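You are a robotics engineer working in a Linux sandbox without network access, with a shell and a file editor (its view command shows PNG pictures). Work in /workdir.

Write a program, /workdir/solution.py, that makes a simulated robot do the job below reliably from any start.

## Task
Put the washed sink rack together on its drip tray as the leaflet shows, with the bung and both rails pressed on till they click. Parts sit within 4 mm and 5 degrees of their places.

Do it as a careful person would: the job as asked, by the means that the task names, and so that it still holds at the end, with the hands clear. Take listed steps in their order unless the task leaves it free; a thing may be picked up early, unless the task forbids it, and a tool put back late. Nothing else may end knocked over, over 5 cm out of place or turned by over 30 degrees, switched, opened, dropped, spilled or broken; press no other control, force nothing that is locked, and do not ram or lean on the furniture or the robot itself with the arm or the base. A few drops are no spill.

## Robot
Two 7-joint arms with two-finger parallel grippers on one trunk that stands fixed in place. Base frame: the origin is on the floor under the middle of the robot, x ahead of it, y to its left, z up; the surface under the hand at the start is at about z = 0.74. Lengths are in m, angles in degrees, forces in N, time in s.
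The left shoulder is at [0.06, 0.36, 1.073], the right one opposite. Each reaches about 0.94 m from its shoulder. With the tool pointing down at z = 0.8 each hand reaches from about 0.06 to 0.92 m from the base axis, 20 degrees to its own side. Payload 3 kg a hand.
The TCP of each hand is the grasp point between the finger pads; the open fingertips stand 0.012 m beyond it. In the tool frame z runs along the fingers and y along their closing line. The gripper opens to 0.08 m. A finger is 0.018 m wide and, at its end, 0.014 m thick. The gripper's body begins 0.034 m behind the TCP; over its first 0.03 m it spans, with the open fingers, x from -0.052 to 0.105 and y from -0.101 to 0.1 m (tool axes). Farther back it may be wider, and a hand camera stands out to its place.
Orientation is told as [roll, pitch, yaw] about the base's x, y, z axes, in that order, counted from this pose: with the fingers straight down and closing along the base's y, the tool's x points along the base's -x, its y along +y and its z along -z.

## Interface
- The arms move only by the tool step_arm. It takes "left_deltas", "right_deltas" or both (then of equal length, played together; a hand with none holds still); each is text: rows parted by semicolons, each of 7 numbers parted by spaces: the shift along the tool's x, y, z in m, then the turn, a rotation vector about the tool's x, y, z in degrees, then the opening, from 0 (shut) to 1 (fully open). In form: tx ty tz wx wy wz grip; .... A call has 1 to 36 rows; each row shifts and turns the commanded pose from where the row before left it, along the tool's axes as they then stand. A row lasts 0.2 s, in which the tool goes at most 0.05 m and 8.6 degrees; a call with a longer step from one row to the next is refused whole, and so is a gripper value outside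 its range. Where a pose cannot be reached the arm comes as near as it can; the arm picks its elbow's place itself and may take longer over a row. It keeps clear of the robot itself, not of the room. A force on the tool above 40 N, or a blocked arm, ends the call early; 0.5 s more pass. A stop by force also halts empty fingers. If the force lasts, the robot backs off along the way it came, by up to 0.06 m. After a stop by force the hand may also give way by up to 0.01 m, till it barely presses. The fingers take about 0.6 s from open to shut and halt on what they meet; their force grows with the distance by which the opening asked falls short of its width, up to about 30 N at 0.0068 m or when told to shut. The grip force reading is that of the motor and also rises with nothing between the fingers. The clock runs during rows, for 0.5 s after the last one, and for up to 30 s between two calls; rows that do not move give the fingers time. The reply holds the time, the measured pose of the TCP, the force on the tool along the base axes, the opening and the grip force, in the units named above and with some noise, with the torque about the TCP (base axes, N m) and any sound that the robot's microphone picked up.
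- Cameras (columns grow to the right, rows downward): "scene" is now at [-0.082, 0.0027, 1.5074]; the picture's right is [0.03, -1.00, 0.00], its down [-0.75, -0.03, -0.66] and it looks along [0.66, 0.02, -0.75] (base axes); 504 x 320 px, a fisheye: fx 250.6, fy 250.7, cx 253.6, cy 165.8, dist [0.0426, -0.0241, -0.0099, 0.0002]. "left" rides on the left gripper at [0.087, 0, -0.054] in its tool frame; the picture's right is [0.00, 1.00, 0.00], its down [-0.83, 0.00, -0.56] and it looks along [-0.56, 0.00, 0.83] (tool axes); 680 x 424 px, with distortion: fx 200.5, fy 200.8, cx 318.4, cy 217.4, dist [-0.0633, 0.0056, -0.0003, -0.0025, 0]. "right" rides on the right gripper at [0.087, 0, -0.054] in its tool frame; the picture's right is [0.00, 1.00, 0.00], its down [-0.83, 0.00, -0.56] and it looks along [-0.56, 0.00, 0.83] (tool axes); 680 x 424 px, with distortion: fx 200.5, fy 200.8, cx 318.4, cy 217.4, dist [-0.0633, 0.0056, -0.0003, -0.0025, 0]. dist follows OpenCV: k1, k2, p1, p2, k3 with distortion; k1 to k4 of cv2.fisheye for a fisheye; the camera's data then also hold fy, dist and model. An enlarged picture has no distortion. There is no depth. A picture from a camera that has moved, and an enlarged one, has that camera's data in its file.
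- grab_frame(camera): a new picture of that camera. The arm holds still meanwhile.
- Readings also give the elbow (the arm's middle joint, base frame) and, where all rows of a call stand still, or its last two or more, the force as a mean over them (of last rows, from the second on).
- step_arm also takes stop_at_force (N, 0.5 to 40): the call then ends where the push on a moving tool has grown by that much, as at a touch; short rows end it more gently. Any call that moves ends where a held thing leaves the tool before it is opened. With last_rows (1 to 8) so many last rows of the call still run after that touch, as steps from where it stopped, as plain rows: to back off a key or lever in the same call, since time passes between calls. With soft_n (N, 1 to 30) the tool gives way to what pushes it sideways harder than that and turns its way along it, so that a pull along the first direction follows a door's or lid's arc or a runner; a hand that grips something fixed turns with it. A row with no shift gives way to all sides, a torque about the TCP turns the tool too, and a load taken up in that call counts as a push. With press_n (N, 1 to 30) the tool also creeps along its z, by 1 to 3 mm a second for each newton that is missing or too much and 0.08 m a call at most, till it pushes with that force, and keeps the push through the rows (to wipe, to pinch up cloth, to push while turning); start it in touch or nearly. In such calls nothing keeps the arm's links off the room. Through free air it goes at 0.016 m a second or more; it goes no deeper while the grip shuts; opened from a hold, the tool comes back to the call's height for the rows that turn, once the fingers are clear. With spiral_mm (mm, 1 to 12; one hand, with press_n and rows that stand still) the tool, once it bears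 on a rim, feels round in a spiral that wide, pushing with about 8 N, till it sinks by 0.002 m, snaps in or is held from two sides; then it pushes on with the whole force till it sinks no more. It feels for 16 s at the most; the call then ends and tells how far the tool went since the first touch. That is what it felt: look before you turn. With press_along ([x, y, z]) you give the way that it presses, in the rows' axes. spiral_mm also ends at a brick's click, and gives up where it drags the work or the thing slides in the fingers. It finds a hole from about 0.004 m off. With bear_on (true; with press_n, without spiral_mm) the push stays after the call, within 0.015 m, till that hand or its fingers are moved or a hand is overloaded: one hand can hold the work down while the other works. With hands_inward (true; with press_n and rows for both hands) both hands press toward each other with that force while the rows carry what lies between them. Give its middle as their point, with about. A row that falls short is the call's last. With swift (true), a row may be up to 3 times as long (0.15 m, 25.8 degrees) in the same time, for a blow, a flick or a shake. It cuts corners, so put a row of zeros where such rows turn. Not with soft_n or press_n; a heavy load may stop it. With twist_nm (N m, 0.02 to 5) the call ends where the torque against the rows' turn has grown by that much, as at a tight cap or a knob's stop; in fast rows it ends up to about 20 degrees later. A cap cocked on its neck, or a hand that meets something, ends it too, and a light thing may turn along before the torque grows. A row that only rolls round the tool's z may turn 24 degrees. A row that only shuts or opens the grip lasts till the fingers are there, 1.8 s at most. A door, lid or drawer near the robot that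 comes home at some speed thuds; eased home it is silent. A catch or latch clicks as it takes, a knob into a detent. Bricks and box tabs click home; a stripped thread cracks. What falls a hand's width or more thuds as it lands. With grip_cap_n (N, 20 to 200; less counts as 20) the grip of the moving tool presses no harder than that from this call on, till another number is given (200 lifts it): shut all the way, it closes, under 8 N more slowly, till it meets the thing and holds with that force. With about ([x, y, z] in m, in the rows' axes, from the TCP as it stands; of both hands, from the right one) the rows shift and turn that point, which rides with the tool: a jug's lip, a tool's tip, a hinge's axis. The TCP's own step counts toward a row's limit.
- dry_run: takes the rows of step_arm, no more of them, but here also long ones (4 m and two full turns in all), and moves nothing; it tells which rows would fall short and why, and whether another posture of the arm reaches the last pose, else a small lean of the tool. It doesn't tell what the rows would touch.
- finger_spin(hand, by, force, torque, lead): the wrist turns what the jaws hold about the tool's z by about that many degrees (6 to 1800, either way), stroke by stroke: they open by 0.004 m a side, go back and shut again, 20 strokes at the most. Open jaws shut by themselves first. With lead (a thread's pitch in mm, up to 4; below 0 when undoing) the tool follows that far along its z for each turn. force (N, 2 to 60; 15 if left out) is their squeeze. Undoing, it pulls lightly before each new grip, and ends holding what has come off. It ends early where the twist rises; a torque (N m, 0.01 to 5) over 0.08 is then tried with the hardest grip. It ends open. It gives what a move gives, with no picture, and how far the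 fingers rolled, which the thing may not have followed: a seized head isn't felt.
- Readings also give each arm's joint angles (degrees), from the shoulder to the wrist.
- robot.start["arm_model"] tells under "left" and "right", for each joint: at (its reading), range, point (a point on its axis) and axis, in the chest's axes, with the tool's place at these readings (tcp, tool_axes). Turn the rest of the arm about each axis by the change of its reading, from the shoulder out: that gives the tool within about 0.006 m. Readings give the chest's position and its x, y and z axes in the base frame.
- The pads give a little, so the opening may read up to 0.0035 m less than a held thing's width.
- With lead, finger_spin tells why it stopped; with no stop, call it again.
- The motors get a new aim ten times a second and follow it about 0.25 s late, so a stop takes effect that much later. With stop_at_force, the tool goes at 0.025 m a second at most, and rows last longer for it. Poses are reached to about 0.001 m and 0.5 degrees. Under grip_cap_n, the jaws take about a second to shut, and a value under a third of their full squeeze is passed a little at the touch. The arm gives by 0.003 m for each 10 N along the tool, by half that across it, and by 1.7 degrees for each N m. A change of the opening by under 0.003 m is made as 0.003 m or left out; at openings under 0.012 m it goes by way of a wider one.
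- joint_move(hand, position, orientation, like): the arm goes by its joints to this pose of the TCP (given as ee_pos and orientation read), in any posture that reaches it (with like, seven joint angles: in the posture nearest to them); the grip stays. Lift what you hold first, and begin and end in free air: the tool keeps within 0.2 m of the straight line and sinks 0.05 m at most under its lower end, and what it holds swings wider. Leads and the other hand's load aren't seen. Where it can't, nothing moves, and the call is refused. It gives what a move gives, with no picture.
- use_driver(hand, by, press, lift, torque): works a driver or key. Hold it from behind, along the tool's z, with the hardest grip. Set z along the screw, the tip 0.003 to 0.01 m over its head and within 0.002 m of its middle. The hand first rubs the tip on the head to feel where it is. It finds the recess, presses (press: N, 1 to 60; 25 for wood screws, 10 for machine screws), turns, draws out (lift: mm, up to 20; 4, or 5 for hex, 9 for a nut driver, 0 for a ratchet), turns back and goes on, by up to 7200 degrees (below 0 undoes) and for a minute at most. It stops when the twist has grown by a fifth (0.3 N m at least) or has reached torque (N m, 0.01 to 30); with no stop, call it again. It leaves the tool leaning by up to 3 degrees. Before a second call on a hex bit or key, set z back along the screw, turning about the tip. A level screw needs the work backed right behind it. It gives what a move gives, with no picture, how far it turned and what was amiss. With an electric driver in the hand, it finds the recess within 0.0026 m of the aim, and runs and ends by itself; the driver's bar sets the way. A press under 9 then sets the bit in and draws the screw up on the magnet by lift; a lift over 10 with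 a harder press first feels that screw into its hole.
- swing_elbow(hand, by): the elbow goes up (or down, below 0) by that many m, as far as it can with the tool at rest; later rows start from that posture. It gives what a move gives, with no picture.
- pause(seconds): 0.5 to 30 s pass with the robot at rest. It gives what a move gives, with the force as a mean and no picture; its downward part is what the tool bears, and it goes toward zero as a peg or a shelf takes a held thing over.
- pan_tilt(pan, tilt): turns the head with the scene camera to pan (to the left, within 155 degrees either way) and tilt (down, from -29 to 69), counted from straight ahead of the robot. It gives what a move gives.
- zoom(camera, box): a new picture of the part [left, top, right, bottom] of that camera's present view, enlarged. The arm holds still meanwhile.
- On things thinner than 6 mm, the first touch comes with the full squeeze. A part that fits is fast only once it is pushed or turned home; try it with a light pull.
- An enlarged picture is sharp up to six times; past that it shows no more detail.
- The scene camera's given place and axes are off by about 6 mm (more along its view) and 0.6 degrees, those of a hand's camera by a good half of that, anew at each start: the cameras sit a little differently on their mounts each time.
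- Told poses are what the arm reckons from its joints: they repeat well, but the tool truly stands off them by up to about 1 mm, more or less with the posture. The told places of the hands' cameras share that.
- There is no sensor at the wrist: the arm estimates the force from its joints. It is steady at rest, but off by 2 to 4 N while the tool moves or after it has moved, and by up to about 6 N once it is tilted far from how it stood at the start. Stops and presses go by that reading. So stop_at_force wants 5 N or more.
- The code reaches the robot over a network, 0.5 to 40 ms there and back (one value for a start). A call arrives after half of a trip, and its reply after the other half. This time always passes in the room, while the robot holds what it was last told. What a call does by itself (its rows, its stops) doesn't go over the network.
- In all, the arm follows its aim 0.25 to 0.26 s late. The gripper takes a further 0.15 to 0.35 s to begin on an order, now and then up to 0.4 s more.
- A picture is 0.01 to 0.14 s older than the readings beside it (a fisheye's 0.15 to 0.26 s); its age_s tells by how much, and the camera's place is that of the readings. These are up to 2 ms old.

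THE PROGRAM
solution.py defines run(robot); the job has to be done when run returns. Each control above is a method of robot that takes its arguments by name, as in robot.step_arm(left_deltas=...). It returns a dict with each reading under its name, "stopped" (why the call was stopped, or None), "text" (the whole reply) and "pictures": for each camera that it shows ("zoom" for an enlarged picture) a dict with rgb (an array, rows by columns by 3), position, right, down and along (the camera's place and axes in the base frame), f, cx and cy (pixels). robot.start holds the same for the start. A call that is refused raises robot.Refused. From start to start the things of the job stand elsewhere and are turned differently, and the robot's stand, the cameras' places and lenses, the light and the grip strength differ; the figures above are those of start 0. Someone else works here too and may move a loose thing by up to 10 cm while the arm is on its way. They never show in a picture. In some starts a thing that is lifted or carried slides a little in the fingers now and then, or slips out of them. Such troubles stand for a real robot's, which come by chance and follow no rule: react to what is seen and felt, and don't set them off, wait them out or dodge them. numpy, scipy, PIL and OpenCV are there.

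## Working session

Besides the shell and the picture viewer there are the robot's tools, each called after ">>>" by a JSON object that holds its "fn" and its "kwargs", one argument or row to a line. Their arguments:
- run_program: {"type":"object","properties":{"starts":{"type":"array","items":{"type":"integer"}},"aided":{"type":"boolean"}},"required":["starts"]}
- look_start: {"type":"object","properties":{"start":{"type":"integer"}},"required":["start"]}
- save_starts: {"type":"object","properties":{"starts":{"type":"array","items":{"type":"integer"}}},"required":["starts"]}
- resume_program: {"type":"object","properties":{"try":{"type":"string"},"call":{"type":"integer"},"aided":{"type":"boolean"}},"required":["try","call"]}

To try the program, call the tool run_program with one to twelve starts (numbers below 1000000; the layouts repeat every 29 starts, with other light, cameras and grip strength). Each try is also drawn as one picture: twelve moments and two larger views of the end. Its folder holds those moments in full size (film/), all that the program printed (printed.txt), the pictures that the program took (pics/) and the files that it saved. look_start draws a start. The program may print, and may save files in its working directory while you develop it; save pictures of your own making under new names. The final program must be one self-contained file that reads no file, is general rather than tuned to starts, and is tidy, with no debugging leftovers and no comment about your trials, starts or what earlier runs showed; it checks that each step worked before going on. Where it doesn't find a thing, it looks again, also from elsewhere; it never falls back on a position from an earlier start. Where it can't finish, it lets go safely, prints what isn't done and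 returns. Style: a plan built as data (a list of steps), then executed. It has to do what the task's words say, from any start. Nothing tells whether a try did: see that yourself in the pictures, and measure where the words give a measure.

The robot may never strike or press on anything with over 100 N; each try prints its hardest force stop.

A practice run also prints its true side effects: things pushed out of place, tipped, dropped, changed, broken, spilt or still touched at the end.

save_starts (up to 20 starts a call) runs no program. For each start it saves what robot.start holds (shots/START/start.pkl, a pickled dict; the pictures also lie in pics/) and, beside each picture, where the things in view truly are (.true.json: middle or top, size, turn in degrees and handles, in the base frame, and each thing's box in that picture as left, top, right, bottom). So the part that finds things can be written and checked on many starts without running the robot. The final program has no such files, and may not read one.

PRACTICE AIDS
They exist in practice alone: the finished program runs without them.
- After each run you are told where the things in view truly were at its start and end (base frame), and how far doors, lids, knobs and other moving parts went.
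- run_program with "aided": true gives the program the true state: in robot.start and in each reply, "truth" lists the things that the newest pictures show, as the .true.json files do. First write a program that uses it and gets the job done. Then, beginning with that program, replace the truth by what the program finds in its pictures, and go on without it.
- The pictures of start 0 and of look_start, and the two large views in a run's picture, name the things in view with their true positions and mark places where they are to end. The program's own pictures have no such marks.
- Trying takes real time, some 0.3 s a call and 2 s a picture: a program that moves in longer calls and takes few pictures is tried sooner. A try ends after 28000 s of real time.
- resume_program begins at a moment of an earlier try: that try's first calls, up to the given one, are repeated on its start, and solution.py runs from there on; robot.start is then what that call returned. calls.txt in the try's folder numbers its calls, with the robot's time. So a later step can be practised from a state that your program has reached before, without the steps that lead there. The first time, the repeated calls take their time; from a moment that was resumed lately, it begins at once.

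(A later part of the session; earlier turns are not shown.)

```bash
cd /workdir; ls runs/043_start62 | head -50; tail -40 runs/043_start62/notes.txt; cat runs/043_start62/printed.txt | tail -20; wc -l src/*.py
```

```text
calls.txt
film
film.png
notes.txt
o_025.jpg
o_027.jpg
o_028.jpg
o_034.jpg
o_034h.jpg
o_043.jpg
o_045.jpg
o_047.jpg
o_048.jpg
o_054.jpg
o_054h.jpg
o_063.jpg
o_066.jpg
o_068.jpg
o_069.jpg
o_075h.jpg
o_085.jpg
o_087.jpg
o_088.jpg
o_094.jpg
o_094h.jpg
o_102.jpg
o_104.jpg
o_106.jpg
o_107.jpg
o_113.jpg
o_113h.jpg
o_122.jpg
o_124.jpg
o_126.jpg
o_127.jpg
o_133.jpg
o_133h.jpg
o_142.jpg
o_144.jpg
o_146.jpg
o_147.jpg
o_153.jpg
o_153h.jpg
o_162.jpg
o_165.jpg
o_167.jpg
o_168.jpg
o_174.jpg
o_174h.jpg
o_183.jpg
415   sees divider 1.0 [-0.1 -0.3  0.2] 0.68 212 1.0
415   sees block 1.0 [ 0.   0.1 -0.1] 0.73 98 0.9
416 before take [0.2 0.2 0.1 0.  0.  0.4] 0.72 212
419 gripped 3.5 [ 0.7 -0.2  0.5  0.1 -0.3  0.3] [1.  0.6 0.9]
421    heard: thud
421 STOPPED stopped in row 21 (right hand): the held thing left the tool; the commanded pose is now the measured one
421 !! divider: the right arm was stopped: stopped in row 21 (right hand): the held thing left the tool; the commanded pose is now the measured one
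423 LOST divider [797.  -76.1 740. ]
429 rack [0.  1.  0.2] 0.09 [774.7  98.8] 0.65 2804
429   fallen divider [ 687.1 -124.   758.6] [-0.5 -0.8 -0. ] [112. 110. 101.  99.  87.  87.] 0.69
435   fallen divider [ 687.3 -123.9  759.1] [-0.5 -0.8  0. ] [111. 109. 101.  98.  96.  91.] 0.58
435 LOST divider [ 739.1 -130.8  759. ]
441 rack [-0.1 -0.2  0.3] 0.03 [774.6  98.6] 0.64 2699
441   fallen divider [ 687.1 -124.   758.5] [-0.5 -0.8 -0. ] [113. 111. 105. 102.  99.  94.] 0.66
447   fallen divider [ 687.2 -123.8  758.7] [-0.5 -0.8 -0. ] [111. 109. 101.  98.  98.  86.] 0.59
447 !! divider: no hand can get at the divider
448 LOST divider [ 739.  -130.7  758.9]
454 rack [ 0.1 -0.   0.2] -0.0 [774.7  98.6] 0.63 2688
454   fallen divider [ 687.2 -124.1  758.6] [-0.5 -0.8 -0. ] [114. 113. 105. 102.  96.  95.] 0.67
460   fallen divider [ 687.2 -123.9  759.2] [-0.5 -0.8  0. ] [110. 108. 100.  97.  94.  97.] 0.58
460 !! divider: no hand can get at the divider
461 LOST divider [ 739.  -130.8  759.1]
467 rack [0.1 0.2 0.2] -0.02 [774.8  98.8] 0.64 2722
467   fallen divider [ 687.2 -123.9  758.6] [-0.6 -0.8 -0. ] [114. 112. 103.  95.  90.  98.] 0.68
473   fallen divider [ 687.2 -123.9  758.9] [-0.5 -0.8  0. ] [111. 109. 101.  98.  93.  94.] 0.58
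473 !! divider: no hand can get at the divider
474 LOST divider [ 739.  -130.7  758.9]
480 rack [-0.  -0.1  0.3] 0.01 [774.8  98.6] 0.63 2689
480   fallen divider [ 687.2 -124.1  758.6] [-0.5 -0.8 -0. ] [113. 111. 103. 101.  95.  95.] 0.65
486   fallen divider [ 687.4 -123.8  758.7] [-0.5 -0.8 -0. ] [111. 110. 101.  99.  92.  92.] 0.59
486 !! divider: no hand can get at the divider
486 !! Traceback (most recent call last):
  File "solution.py", line 2125, in run
    _dump(job, i); note('==', PLAN[i].name); job.do(PLAN[i])
                                             ~~~~~~^^^^^^^^^
  File "solution.py", line 2045, in do
    raise Trouble(f"the {step.name} failed {TRIES} times")
<run_path>.Trouble: the divider failed 5 times

486 !! real 1236 placed 15
274 right rail: the left arm was stopped: stopped in row 8 (left hand): the held thing left the tool; the commanded pose is now the measured one
421 divider: the right arm was stopped: stopped in row 21 (right hand): the held thing left the tool; the commanded pose is now the measured one
447 divider: no hand can get at the divider
460 divider: no hand can get at the divider
473 divider: no hand can get at the divider
486 divider: no hand can get at the divider
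486 Traceback (most recent call last):
  File "solution.py", line 2125, in run
    _dump(job, i); note('==', PLAN[i].name); job.do(PLAN[i])
                                             ~~~~~~^^^^^^^^^
  File "solution.py", line 2045, in do
    raise Trouble(f"the {step.name} failed {TRIES} times")
<run_path>.Trouble: the divider failed 5 times

486 real 1236 placed 15
   111 src/a_poses.py
   277 src/b_shapes.py
   467 src/c_seeing.py
   180 src/d_arms.py
   181 src/e_planning.py
   325 src/f_scene.py
   527 src/g_job.py
  2068 total
```

```bash
cd /workdir; cat src/e_planning.py
```

```text
# ------------------------------------------------------------------------- planning

@dataclass(eq=False)
class Grip:
    """The tool's pose on a part: as it comes, and as it stands once the pads have lined the part up."""
    coming: np.ndarray
    holding: np.ndarray
    width: float
    play: float
    cost: float

    @property
    def opening(self):
        return self.width + 2 * self.play


def grips_round(spot, width, play, cost, yaws=(0, 180), pitches=(0,), rolls=(0,), depths=(0,), sides=(np.eye(4),),
                round_bar=False):
    """Grips from these sides of a part, with `spot` between the pads, `depth` nearer to the fingertips than the TCP."""
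    for side, yaw, pitch, roll, depth in itertools.product(sides, yaws, pitches, rolls, depths):
        upright = shift(*spot) @ side @ spin(Z, yaw) @ spin(Y, pitch)
        coming, holding = (upright @ spin(X, angle) @ DOWN @ shift(z=-depth) for angle in (roll, roll * round_bar))
        effort = abs(pitch) / 15 + abs(roll) / (30 if round_bar else 4) + (depth - depths[0]) / 8
        yield Grip(coming, holding, width, play, cost + effort)


def grips_on(kind):
    pitches = (0, 8, -8, 16, -16, 24, -24, 32, -32)
    if kind == "bung":
        yield from grips_round((0, 0, 18), 26, 4, 0, range(0, 360, 10), pitches[:5], (0, 6, -6), (4.5, 7))
    if kind == "end":
        for x in np.arange(-65, 66, 13):
            yield from grips_round((x, 0, 42), 24, 3, (x / 30) ** 2, pitches=pitches, rolls=(0, 4, -4),
                                   depths=(-6, 0, 3, 6))
    if kind == "rod":
        for x, yaw in itertools.product((30, 40, 60, 80), (0, 180)):
            yield from grips_round((x if yaw else -x, 0, 0), 10, 3.5, (x - 30) / 10, (yaw,), pitches[:3],
                                   range(-32, 33, 4), (0, 4, 6, 8), round_bar=True)
    if kind == "rail":
        for x, play in itertools.product(np.arange(-40, 41, 10), (4, 2.5)):
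            yield from grips_round((x, 0, 7), 24, play, (x / 25) ** 2 + 4 - play, pitches=pitches[:5],
                                   rolls=(0, 4, -4, 8, -8), depths=(7, 9, 11))
    if kind == "hoop":
        for x in (0, 10, -10, 20, -20):
            yield from grips_round((x, 0, 65), 6, 5, (x / 15) ** 2, pitches=pitches, depths=(-4, 0, 3, 6))
    if kind == "holder":
        for x in (0, 10, -10, 20, -20):
            yield from grips_round((x, 0, 83), 50, 5, (x / 15) ** 2, pitches=pitches, depths=(-6, 0, 4, 8))
        for x in (33.5, -33.5):
            yield from grips_round((x, 0, 83), 3, 6, 0.5, (90, 270), pitches, depths=(-3, 0, 4))
    if kind == "divider":
        for x in (0, 10, -10, 20, -20):
            yield from grips_round((x, 0, 100), 3, 6, (x / 15) ** 2, pitches=pitches, depths=(0, 3))


def side_grips_on(kind):
    """Grips for a part that has tipped over; they leave room for the other hand to take it in the usual way."""
    pitches, long_sides, short_sides = (0, 15, -15, 30, -30), *([spin(axis, 90), spin(axis, -90)] for axis in (X, Y))
    if kind == "bung":
        all_round = [spin(Z, turn) @ spin(Y, 90) for turn in range(0, 360, 15)]
        yield from grips_round((0, 0, -1), 17.7, 4, 0, pitches=pitches[:3], depths=(3, 6), sides=all_round)
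        yield from grips_round((0, 0, 14), 26, 3, 0.5, pitches=pitches, depths=(3, 6), sides=all_round)
        yield from grips_round((0, 0, 4), 17.7, 4, 0, range(0, 360, 15), pitches[:3], depths=(7.5, 9), sides=[DOWN])
    if kind in ("end", "rail"):
        height = {"end": END_HEIGHT, "rail": RAIL_HEIGHT}[kind]
        for x in (52, -52, 65, -65, 39, -39, 80, -80, 90, -90):
            yield from grips_round((x, 0, height / 2), height, 3, (x / 70) ** 4, pitches=pitches, rolls=(0, 6, -6),
                                   depths=(3, 9, 15), sides=long_sides)
    if kind == "hoop":
        for x, z in itertools.product((39, -39), (10, 25, 40)):
            yield from grips_round((x, 0, z), 6, 3, 0, (90, 270), pitches[:3], depths=(5, 8, 9), sides=long_sides)
    if kind == "holder":
        for way, z in itertools.product((0, 1), (25, 45)):
            yield from grips_round((0, 14 - 28 * way, z), 70, 4, 0, (90, 270), pitches, sides=[long_sides[1 - way]])
            yield from grips_round((22 - 44 * way, 0, z), 50, 5, 0, pitches=pitches, sides=[short_sides[way]])
    if kind == "divider":
        for way, z in itertools.product((0, 1), (20, 45)):
            yield from grips_round((0, 17 - 34 * way, z), 3, 5, 0, (90, 270), pitches, sides=[long_sides[1 - way]])
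            yield from grips_round((26 - 52 * way, 0, z), 3, 5, 0, pitches=pitches, sides=[short_sides[way]])


GRIPS, SIDE_GRIPS = ({kind: sorted(grips(kind), key=lambda grip: grip.cost) for kind in SHAPES}
                     for grips in (grips_on, side_grips_on))

# Where a part goes from hand to hand.
MEETING_POINT = (600, 0, 980)


def room_round(boxes, pose, things):
    """The least gap between each box at `pose` and the table or any of the things."""
    middles, halves = (boxes[:, :3] + boxes[:, 3:]) / 2, (boxes[:, 3:] - boxes[:, :3]) / 2
    gaps = moved(pose, middles)[:, 2] - halves @ np.abs(pose[2, :3]) - TABLE
    low, high, back = boxes[:, :3].min(0) - 20, boxes[:, 3:].max(0) + 20, inv(pose)
    for thing in things:
        corners = moved(back @ thing.pose, thing.shape.corners)
        if (corners.min(0) < high).all() and (corners.max(0) > low).all():
            points = moved(back @ thing.pose, thing.shape.cloud)
            points = points[((points > low) & (points < high)).all(1)]
            if len(points):
                gaps = np.minimum(gaps, box_gaps(points, boxes).min(0))
    return np.minimum(gaps, 20)


def hand_room(tool, opening, things, part):
    """The room that the hand has to spare; only its fingers may come near `part`."""
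    body = room_round(HAND_BODY, tool, [*things, part]) - (2, 3, 10, 4, 4, 4)
    return min(body.min(), room_round(finger_boxes(opening), tool, things).min())


def stance_cost(arm, tool, opening, things, part, limit):
    """What speaks against the hand standing there: too far a reach, too little room. Infinite from `limit` on."""
    if tool[2, 2] > 0.05:
        return np.inf
    cost = 0
    for rise in (0, 30):
        reach = arm.reach_to_spare(shift(z=rise) @ tool)
        cost = max(cost, 2 * np.exp(-reach / 8) if reach > 0 else np.inf)
        if cost >= limit:
            return np.inf
    for_reach = cost
    for back in (0, 20):
        room = hand_room(tool @ shift(z=-back), opening, things, part)
        cost = max(cost, for_reach + 8 * np.exp(-room / 1.5) if room > -1 else np.inf)
        if cost >= limit:
            return np.inf
    return cost


def taking_cost(arm, part, things, grip, limit):
    return stance_cost(arm, part.pose @ grip.coming, grip.opening, things, part, limit)


def meeting(giver, first, taker, second):
    """The part's pose in the air at which it best goes from the first grip to the second, and the reach to spare."""
    across = Rotation.align_vectors([giver.sign * Y], [(second.coming - first.holding)[:3, 2]])[0]
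    level, offers = twist([0, 0, 0, *across.as_rotvec(degrees=True)]), [(-np.inf, None)]
    for yaw, turn in itertools.product((0, 25, -25), range(0, 360, 15)):
        pose = shift(*MEETING_POINT) @ spin(Z, yaw) @ spin(Y, turn) @ level
        tools = {giver: pose @ first.holding, taker: pose @ second.coming}
        if all(tool[2, 2] < 0.05 and tool[0, 2] > -0.1 for tool in tools.values()):
            offers.append((min(arm.reach_to_spare(tool) for arm, tool in tools.items()) - abs(yaw), pose))
    return max(offers, key=lambda offer: offer[0])[::-1]


def meeting_cost(giver, first, taker, second, limit):
    """What speaks against a part going from the first grip to the second in the air."""
    giving, taking = (np.r_[HAND_BODY, finger_boxes(opening)] for opening in (first.width + 4, second.opening))
    between = inv(first.holding) @ second.coming
    gaps = np.maximum(box_pair_gaps(giving, taking, between), box_pair_gaps(taking, giving, inv(between)).T)
    gaps[len(HAND_BODY):, len(HAND_BODY):] += 6
    cost = 8 * np.exp((8 - gaps.min()) / 4)
    return cost + 4 * np.exp(-meeting(giver, first, taker, second)[1] / 20) if cost < min(limit, 8) else np.inf


def best_grip(arm, kind, seats, things, limit, taking):
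    """The cheapest way under `limit` to take a part, at the cost that `taking` tells, to a seat: cost, grip, seat."""
    best, tried = (limit, None, None), {}

    def best_seat(grip):
        """Grips that hold the part alike are judged once."""
        key = grip.holding.tobytes()
        if key not in tried:
            tried[key] = best[0] - grip.cost, None
            for seat in sorted(seats, key=lambda seat: (seat @ grip.holding)[2, 2]):
                tool = seat @ grip.holding
                cost = np.degrees(np.arccos(np.clip(-tool[2, 2], -1, 1))) / 40
                if cost < tried[key][0]:
                    cost += stance_cost(arm, tool, grip.width + 3, things, Thing(kind, seat), tried[key][0] - cost)
                    tried[key] = min(tried[key], (cost, seat), key=lambda entry: entry[0])
        return tried[key]

    for grip in GRIPS[kind]:
        allowed = best[0] - grip.cost - tried.get(grip.holding.tobytes(), (0,))[0]
        if allowed > 0.02:
            cost = taking(grip, allowed)
            if cost < allowed:
                setting, seat = best_seat(grip)
                if seat is not None and grip.cost + cost + setting < best[0]:
                    best = grip.cost + cost + setting, grip, seat
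    return best
```

```bash
cd /workdir; cat src/g_job.py | head -420
```

```text
# ------------------------------------------------------------------------------ job

@dataclass
class Step:
    """Put a part of this kind at `place` on the thing named `base`.

    The part goes in by `depth`, and a light push brings it within `slack` of its place.
    """
    name: str
    kind: str
    base: str
    place: np.ndarray
    depth: float
    slack: float = 3.0
    clicks: bool = False

    @property
    def places(self):
        return [self.place @ turn for turn in ALIKE[self.kind]]


PLAN = [
    Step("bung", "bung", "tray", shift(*DRAIN, 7), 8.7, slack=10, clicks=True),
    Step("right end", "end", "tray", shift(*RIGHT_POCKET, TRAY_FLOOR), 11.6),
    Step("left end", "end", "tray", shift(*LEFT_POCKET, TRAY_FLOOR) @ HALF_TURN, 11.6),
    *[Step(f"rod {i + 1}", "rod", "left end", shift((i - 3) * NOTCH_PITCH, 115, 44) @ spin(Z, 90), 11)
      for i in range(7)],
    Step("left rail", "rail", "left end", shift(z=END_HEIGHT), 10, slack=4, clicks=True),
    Step("right rail", "rail", "right end", shift(z=END_HEIGHT), 10, slack=4, clicks=True),
    Step("left hoop", "hoop", "left rail", shift(), RAIL_HEIGHT),
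    Step("right hoop", "hoop", "right rail", shift(), RAIL_HEIGHT),
    Step("holder", "holder", "tray", shift(*HOLDER_POCKET, TRAY_FLOOR), 11.6),
    Step("divider", "divider", "holder", shift(z=3.3), 86.5),
]

# A hoop changes hands in the right rail, which both arms reach.
HOOP_RELAY = Step("hoop relay", "hoop", "right rail", shift(), RAIL_HEIGHT)

# The turns of a part that leave it looking the same.
ALIKE = {"bung": [spin(Z, turn) for turn in range(0, 360, 10)], "end": [np.eye(4)],
         "rod": [spin(Z, turn) @ spin(X, roll) for turn in (0, 180) for roll in range(-72, 73, 8)],
         **dict.fromkeys(("rail", "hoop", "holder", "divider"), [np.eye(4), HALF_TURN])}

# How far beside its seat a part is held while both are looked at, so that it doesn't hide the seat.
ASIDE = {"end": 30, "rail": 30, "hoop": 12}

MOVABLE = ("holder", "divider", "end", "bung", "rail")
TIGHT, AWKWARD, HOPELESS = 3.0, 5.5, 25.0
TRIES = 5


@dataclass
class Choice:
    """A way to take a part to a seat, and what speaks against it; with `then`, the other hand takes over in the air."""
    cost: float
    grip: Grip
    seat: np.ndarray
    arm: Arm
    part: Thing
    then: "Choice" = None


class Job(Workplace):
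    """Takes the parts and puts them in."""

    begun = None

    def seats(self, step):
        return [self.placed[step.base].pose @ place for place in step.places]

    def choose(self, parts, seats, things=None):
        best = Choice(HOPELESS, None, None, None, parts[0])
        for part in parts:
            others = [thing for thing in things or self.things if thing is not part]
            for arm in sorted(self.arms.values(), key=lambda arm: norm(arm.shoulder - part.middle)):
                taking = functools.partial(taking_cost, arm, part, others)
                cost, grip, seat = best_grip(arm, part.kind, seats, others, best.cost, taking)
                best = Choice(cost, grip, seat, arm, part) if grip else best
                if part.tipped:
                    best = self.choose_handover(arm, part, seats, others, best)
        return best

    def choose_handover(self, giver, part, seats, others, best):
        """A better way, if there is one, in which this arm picks up a tipped part and hands it to the other."""
        taker = self.other(giver)
        costs = {grip: grip.cost + taking_cost(giver, part, others, grip, best.cost) for grip in SIDE_GRIPS[part.kind]}
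        for first in sorted(costs, key=costs.get)[:12]:
            taking = functools.partial(meeting_cost, giver, first, taker)
            cost, grip, seat = best_grip(taker, part.kind, seats, others, best.cost - costs[first], taking)
            if grip:
                best = Choice(costs[first] + cost, first, seat, giver, part, Choice(cost, grip, seat, taker, part))
        return best

    def candidates(self, step):
        """The loose parts that the step may use; once it has had one in hand, it keeps to that."""
        parts = self.loose(step.kind) or [self.add(self.find(step.kind, self.things))]
        if not parts[0]:
            raise Trouble(f"no {step.kind} is to be seen")
        if self.begun in parts:
            return [self.begun]
        return [min(parts, key=lambda rod: rod.middle[0])] if step.kind == "rod" else parts

    # ---- taking and setting down

    def still_there(self, arm, part, grip):
        """Takes a wide look at the part's place and tells whether all is as it was."""
        return self.nothing_moved(self.look_from(arm, arm.over(part.middle, arm.posture(part.pose @ grip.coming)[3])))

    def take(self, choice):
        """Lifts the chosen part; gives False if the choice has to be made anew."""
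        arm, part, grip = choice.arm, choice.part, choice.grip
        note("take", part.kind, arm.side, round(choice.cost, 1), grip.coming[:3, 3], arm.posture(part.pose @ grip.coming)[3:], arm.posture(choice.seat @ grip.holding)[3:])  #dev
        if not self.still_there(arm, part, grip):
            return False
        arm.grip = min(grip.opening + 20, 80)
        self.travel(arm, shift(z=50) @ part.pose @ grip.coming)
        if not self.nothing_moved(arm.look()):
            return False
        picture = arm.look(part.extent)
        found = locate(part, picture, near_and_far(1.5, 1.5, 0.5, 0, 0, 1), self.things)
        note("before take", untwist(inv(part.pose) @ found.move @ part.pose), found.support, found.count)  #dev
        pose = found.move @ part.pose
        show(picture, self.without(part) + [Thing(part.kind, pose)])  #dev
        if found.support < 0.42:
            self.find_again(part)
            return False
        part.pose = shift(z=part.pose[2, 3] - pose[2, 3]) @ pose
        self.load, self.confirmed = self.grasp(choice), []
        self.check_grip()
        arm.go(shift(z=20) @ arm.aim, pace=6)
        self.check_grip()
        for block in self.loose("block"):
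            if part in self.with_riders(block):
                self.check_left_behind(block)
        if choice.then:
            self.hand_over(choice.then)
        return True

    @staticmethod
    def grasp(choice):
        arm, part, grip = choice.arm, choice.part, choice.grip
        target, arm.grip = part.pose @ grip.coming, grip.opening
        arm.go(target @ shift(z=-25))
        if arm.feel(target, 12, 5) and norm((arm.pose - target)[:3, 3]) > 3:
            raise Trouble(f"the hand met something on its way to the {part.kind}")
        arm.set_grip(0)
        note("gripped", arm.opening, untwist(inv(target) @ arm.pose), arm.force)  #dev
        hold = twist(untwist(inv(arm.pose) @ target) * (1, 0, 1, 0, 1, 0)) @ inv(grip.holding)
        return Load(arm, part, grip, hold, hold, part.pose, choice.seat, refuge=part.pose)

    def hand_over(self, choice):
        """The other hand takes the load in the air; whichever hand is then empty withdraws."""
        load, taker = self.load, choice.arm
        pose, _ = meeting(load.arm, load.grip, taker, choice.grip)
        note("meeting", load.arm.posture(pose @ load.grip.holding), taker.posture(pose @ choice.grip.coming))  #dev
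        self.travel(load.arm, pose @ load.grip.holding)
        self.sight_load(pose)
        try:
            taker.go(load.pose @ choice.grip.coming @ shift(z=-90))
            taken = self.grasp(choice)
            if not taken.firm:
                raise Trouble(f"the {load.part.kind} does not change hands")
            taken.origin, taken.refuge = load.origin, choice.seat
            self.load, self.active = taken, taker
        finally:
            empty = self.other(self.active)
            empty.set_grip(empty.opening + 5)
            empty.go(empty.aim @ shift(z=-70), pace=15)
            for arm in (empty, self.active):
                arm.go(parking(arm))
        self.use(taker)
        self.check_grip()

    def check_left_behind(self, block):
        """A hoop that jams in its block lifts the block too."""
        load = self.load
        load.part.pose = load.pose
        picture = load.arm.look(block.corners)
        flat, free = (fit([block], [picture], np.array(spread), self.things)
                      for spread in ((1, 1, 0.4, 0, 0, 0.8), (3, 3, 6, 5, 2, 2)))
        rise = (moved(free.move, block.corners) - block.corners)[:, 2].max()
        note("block", flat.support, free.support, rise)  #dev
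        if free.support > flat.support + 0.2 and rise > 4:
            raise Trouble("the hoop jams in its block")

    def check_grip(self):
        if not self.load.firm:
            raise Trouble(f"the {self.load.part.kind} is not in the fingers")

    def let_go(self):
        load, self.load = self.load, None
        load.part.pose = load.pose
        load.arm.follow([shift(z=max((load.arm.pose - load.arm.aim)[2, 3], 0)) @ load.arm.aim] * 2)
        load.arm.set_grip(load.grip.width + 4.5)
        load.arm.go(load.arm.aim @ shift(z=-25), pace=8)

    def look_at_load(self, seat):
        """A picture that shows the part in the fingers and its seat, and the part's fit in it."""
        load = self.load
        self.check_grip()
        load.part.pose = load.pose
        surroundings = seat[:3, 3] + 40 * np.array([X, -X, Y, -Y])
        picture = load.arm.look(np.r_[load.part.extent, moved(seat, load.part.shape.corners), surroundings])
        # A rod's outline tells little about its distance from the camera.
        spread, margin = (HELD * (1, 1, 0.3, 1, 0.3, 1), 0.2) if load.part.kind == "rod" else (HELD, 0.04)
        tries = [(np.eye(4), spread), (load.sag(0), spread), (load.sag(SAG / 2), HELD * (3, 1, 2.5, 3, 3, 1))]
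        found = locate(load.part, picture, tries, self.things, picture.tool, margin)
        note("in hand", untwist(inv(picture.tool) @ found.move @ picture.tool), found.support, found.count)  #dev
        show(picture, self.without(load.part) + [Thing(load.part.kind, found.move @ load.part.pose)], "h")  #dev
        return picture, found

    def look_from_side(self, base):
        """A picture of the load by the other hand's camera, whose place is trued on the rack round `base`."""
        part, watcher = self.load.part, self.other(self.load.arm)
        watcher.go(watcher.view(part.middle, 330, -60 * watcher.sign, 52))
        picture = watcher.look(np.r_[part.corners, base.corners])
        watcher.go(parking(watcher))
        found = best_fit(without_rods(self.placed.values()), [picture], near_and_far(1, 1, 1, 0, 0, 0.2), self.things,
                         upright_at(base.pose), margin=0.01)
        note("side rack", untwist(inv(base.pose) @ found.move @ base.pose), found.support, found.count)  #dev
        picture.tool = inv(found.move) @ picture.tool
        return picture

    def second_opinion(self, picture, found, base):
        """The hand's own camera sees a hoop end on and may miss that it has slid; gives the fit to go by."""
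        load, pictures = self.load, [picture, self.look_from_side(base)]
        tries = [(load.sag(depth), HELD * (1.3, 1, 1.3, 2, 1.3, 1)) for depth in range(0, SAG + 1, 5)]
        second = best_fit([load.part], pictures, tries, self.things, picture.tool, margin=0)
        apart = norm(moved(second.move, load.part.corners) - moved(found.move, load.part.corners), axis=1).max()
        note("second", untwist(inv(picture.tool) @ second.move @ load.part.pose @ inv(load.first_hold)), second.support, second.count, "apart", apart)  #dev
        show(pictures[1], self.without(load.part) + [Thing(load.part.kind, second.move @ load.part.pose)], "s")  #dev
        return second if apart > 1.5 and second.support > 0.45 else found

    def correct_hold(self, picture, found):
        load = self.load
        if found.support < 0.36:
            raise Trouble(f"the {load.part.kind} does not lie in the fingers as it should")
        load.part.pose = found.move @ load.part.pose
        load.hold = inv(picture.tool) @ load.part.pose

    def sight_load(self, seat):
        """Locates the part in the fingers."""
        self.correct_hold(*self.look_at_load(seat))

    def set_down(self, pose, look=True):
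        """Stands the load on the table or wherever else `pose` is."""
        load = self.load
        self.travel(load.arm, shift(z=SAG + 15) @ load.tool_for(pose))
        if look:
            self.sight_load(pose)
        load.arm.go(shift(z=SAG + 12) @ load.tool_for(pose), pace=8)
        load.arm.trim(0.5)
        self.sink(pose, 2, 2.5)
        self.let_go()
        load.part.pose = pose

    def sink(self, pose, slack, pace):
        """Lowers the load toward the pose with a light push; tells whether it came within `slack` of it."""
        load = self.load
        for force in (8, 11):
            load.arm.feel(shift(z=-2) @ load.tool_for(pose), force, pace)
            note("down", (load.pose - pose)[:3, 3], load.arm.force)  #dev
            self.check_grip()
            if load.height_over(pose) < slack:
                return True
        return False

    def free_places(self, part):
        """The nearest places on the table that leave the hand room all round."""
        axes = [np.arange(low + 70, high - 69, 30) for low, high in WORKTOP]
        spots = np.stack(np.meshgrid(*axes), -1).reshape(-1, 2)
        taken = np.concatenate([thing.cloud[::3, :2] for thing in self.things])
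        radius = norm(part.shape.high[:2])
        spots = [spot for spot in spots if norm(taken - spot, axis=1).min() > radius + 75]
        spots.sort(key=lambda spot: norm(spot - part.pose[:2, 3]))
        return [shift(*spot - part.pose[:2, 3]) @ part.pose for spot in spots[:12:2]]

    def make_room(self, parts, seats, cost):
        """Sets aside the neighbour that is most in the way of a grip; tells whether there was one."""
        near = [thing for thing in self.loose(*MOVABLE) if thing not in parts
                and any(norm(part.cloud - thing.middle, axis=1).min() < 130 for part in parts)]
        near.sort(key=lambda thing: -thing.shape.high[2])
        costs = {thing: self.choose(parts, seats, self.without(thing)).cost for thing in near}
        for thing in sorted(near, key=costs.get):
            if costs[thing] < cost - 2 or cost == HOPELESS:
                choice = self.choose([thing], self.free_places(thing))
                note("make room", thing.kind, cost, costs[thing], choice.cost)  #dev
                if choice.cost < cost:
                    if self.take(choice):
                        self.set_down(choice.seat)
                    return True
        return False

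    def poise_over(self, arm, part, tool):
        """Brings the shut fingertips just over the part, with the hand turned like `tool` and straight above it."""
        rise = part.corners[:, 2].max() - moved(tool, FINGERTIPS * Z)[2]
        arm.set_grip(0)
        self.travel(arm, shift(z=rise + 7) @ tool)

    def slide_clear(self, rail, seats, cost):
        """Slides a rail that leaves no room for a finger beside it, if that helps; tells whether it does."""
        others = self.without(rail)
        slid = [Thing("rail", rail.pose @ shift(x, y)) for y in (14, -14, 0) for x in (0, 25, -25)]
        slid = [thing for thing in slid if room_round(thing.shape.boxes, shift(z=5) @ thing.pose, others).min() > 4]
        choice = self.choose(slid or [rail], seats, others)
        note("slide", cost, choice.cost, (choice.part.pose - rail.pose)[:3, 3])  #dev
        if choice.cost > cost - 1.5:
            return False
        arm, move = choice.arm, choice.part.pose @ inv(rail.pose)
        if self.still_there(arm, rail, choice.grip):
            self.poise_over(arm, rail, rail.pose @ choice.grip.coming)
            arm.wipe(move @ arm.aim, 10)
            self.lift_off(arm)
            rail.pose = move @ rail.pose
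            found = best_fit([rail], [arm.look(rail.corners)], near_and_far(2, 2, 0.4, 0, 0, 1), self.things)
            note("slid", untwist(inv(rail.pose) @ found.move @ rail.pose), found.support)  #dev
            if found.support > 0.5:
                rail.pose = shift(z=-found.move[2, 3]) @ found.move @ rail.pose
        return True

    @staticmethod
    def lift_off(arm):
        arm.go(shift(z=40) @ arm.aim, pace=8)
        arm.set_grip(50)

    def fetch(self, step):
        """Takes a part for the step, making room and changing hands if need be; gives its seat."""
        for _ in range(2 * TRIES):
            parts, seats = self.candidates(step), self.seats(step)
            choice, relay = self.choose(parts, seats), False
            if step.kind == "rail" and choice.cost > TIGHT and choice.part not in self.dropped:
                if self.slide_clear(choice.part, seats, choice.cost):
                    continue
            if choice.cost > AWKWARD:
                unhindered = self.without(*self.loose(*MOVABLE))
                stages = self.stages(step.kind)
                relay = self.choose(parts, stages, unhindered).cost + 2 < self.choose(parts, seats, unhindered).cost
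                relay &= all(part in self.dropped or norm(part.middle - stage[:3, 3]) > 60
                             for part in parts for stage in stages)
                if relay:
                    seats, choice = stages, self.choose(parts, stages)
            if choice.cost > AWKWARD and self.make_room(parts, seats, choice.cost):
                continue
            if choice.cost == HOPELESS:
                self.find_again(choice.part)
                raise Trouble(f"no hand can get at the {step.kind}")
            if self.take(choice):
                self.begun = choice.part
                if not relay:
                    return choice.seat
                self.load.refuge = choice.seat
                if step.kind == "hoop":
                    self.put_in(HOOP_RELAY, choice.seat)
                else:
                    self.set_down(choice.seat)
                self.dropped.discard(choice.part)
        raise Trouble(f"the {step.kind} does not stay where it is seen")

    def stages(self, kind):
        """Places where a part can wait for a better grip, or for the other hand."""
        if kind == "hoop":
            return self.seats(HOOP_RELAY) if "right hoop" not in self.placed else []
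        if kind == "rod":
            slots = [rest.pose @ slot for rest in self.loose("rest") for slot in CARRIED["rest"][1]]
            taken = [rod.middle for rod in self.loose("rod") if rod not in self.dropped]
            slots.sort(key=lambda slot: -min([norm(slot[:3, 3] - middle) for middle in taken], default=-slot[0, 3]))
            return [slot @ turn for slot in slots[:1] for turn in ALIKE[kind]]
        if "rod 1" in self.placed:
            return []
        floor = [self.placed["tray"].pose @ shift(0, y, TRAY_FLOOR) for y in (-35, -20)]
        return [place @ turn for place in floor for turn in (np.eye(4), HALF_TURN)]

    # ---- putting in

    def line_up(self, step, place, side):
        """Holds the load near its seat, on that side if there is room, and locates both; gives the seat."""
        load, base = self.load, self.placed[step.base]
        seat = base.pose @ place
        hovers = [shift(0, way * ASIDE.get(step.kind, 0), step.depth + SAG + 6) @ load.tool_for(seat)
                  for way in (side, -side, 0)]
        self.travel(load.arm, max(hovers, key=lambda tool: min(
            load.arm.reach_to_spare(tool), self.room_at(tool, load.grip.width), 4)))
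        picture, found = self.look_at_load(seat)
        self.follow_rack([picture], seat[:3, 3])
        self.correct_hold(picture, self.second_opinion(picture, found, base) if step.kind == "hoop" else found)
        bases = [thing for thing in self.placed.values() if thing.kind == base.kind]
        found = fit(bases, [picture], np.array([0.5, 0.5, 0.4, 0, 0, 0.15]), self.things, upright_at(seat))
        note("base", moved(found.move, seat[:3, 3]) - seat[:3, 3], heading(found.move), found.support, found.count)  #dev
        show(picture, self.things)  #dev
        return (found.move if found.support > 0.45 else np.eye(4)) @ base.pose @ place

    def lower(self, step, seat):
        """Lowers the load into its seat, feeling round if it sticks; tells whether it went in."""
        load, arm = self.load, self.load.arm
        arm.go(shift(z=step.depth + SAG + 6) @ load.tool_for(seat), pace=8)
        if not arm.feel(shift(z=step.depth + 3) @ load.tool_for(seat), 10, 4):
            arm.trim(0.45)
        if self.sink(seat, step.slack, 1.5 if step.depth < 20 else 3):
            return True
        sag = load.height_over(seat) - step.depth
        if sag > 2:
            note("SAGGED", sag)  #dev
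            load.hold = load.slide(min(sag / norm(arm.pose[2, [0, 2]]), SAG)) @ load.hold
            return False
        self.sight_load(seat)
        if load.height_over(seat) > step.slack:
            note("SPIRAL")  #dev
            arm.feel_round()
            arm.feel(shift(z=min(-load.height_over(seat) - 2, 0)) @ arm.aim, 8, 2)
            note("down", (load.pose - seat)[:3, 3], load.arm.force)  #dev
            self.check_grip()
        return load.height_over(seat) < step.slack

    @staticmethod
    def press(arm, force):
        arm.follow([shift(z=-i) @ arm.aim for i in range(1, 30)], stop_at_force=force)

    def put_in(self, step, seat):
        """Puts the load in, clicks it home if it has a catch, lets go and sees that it sits."""
```

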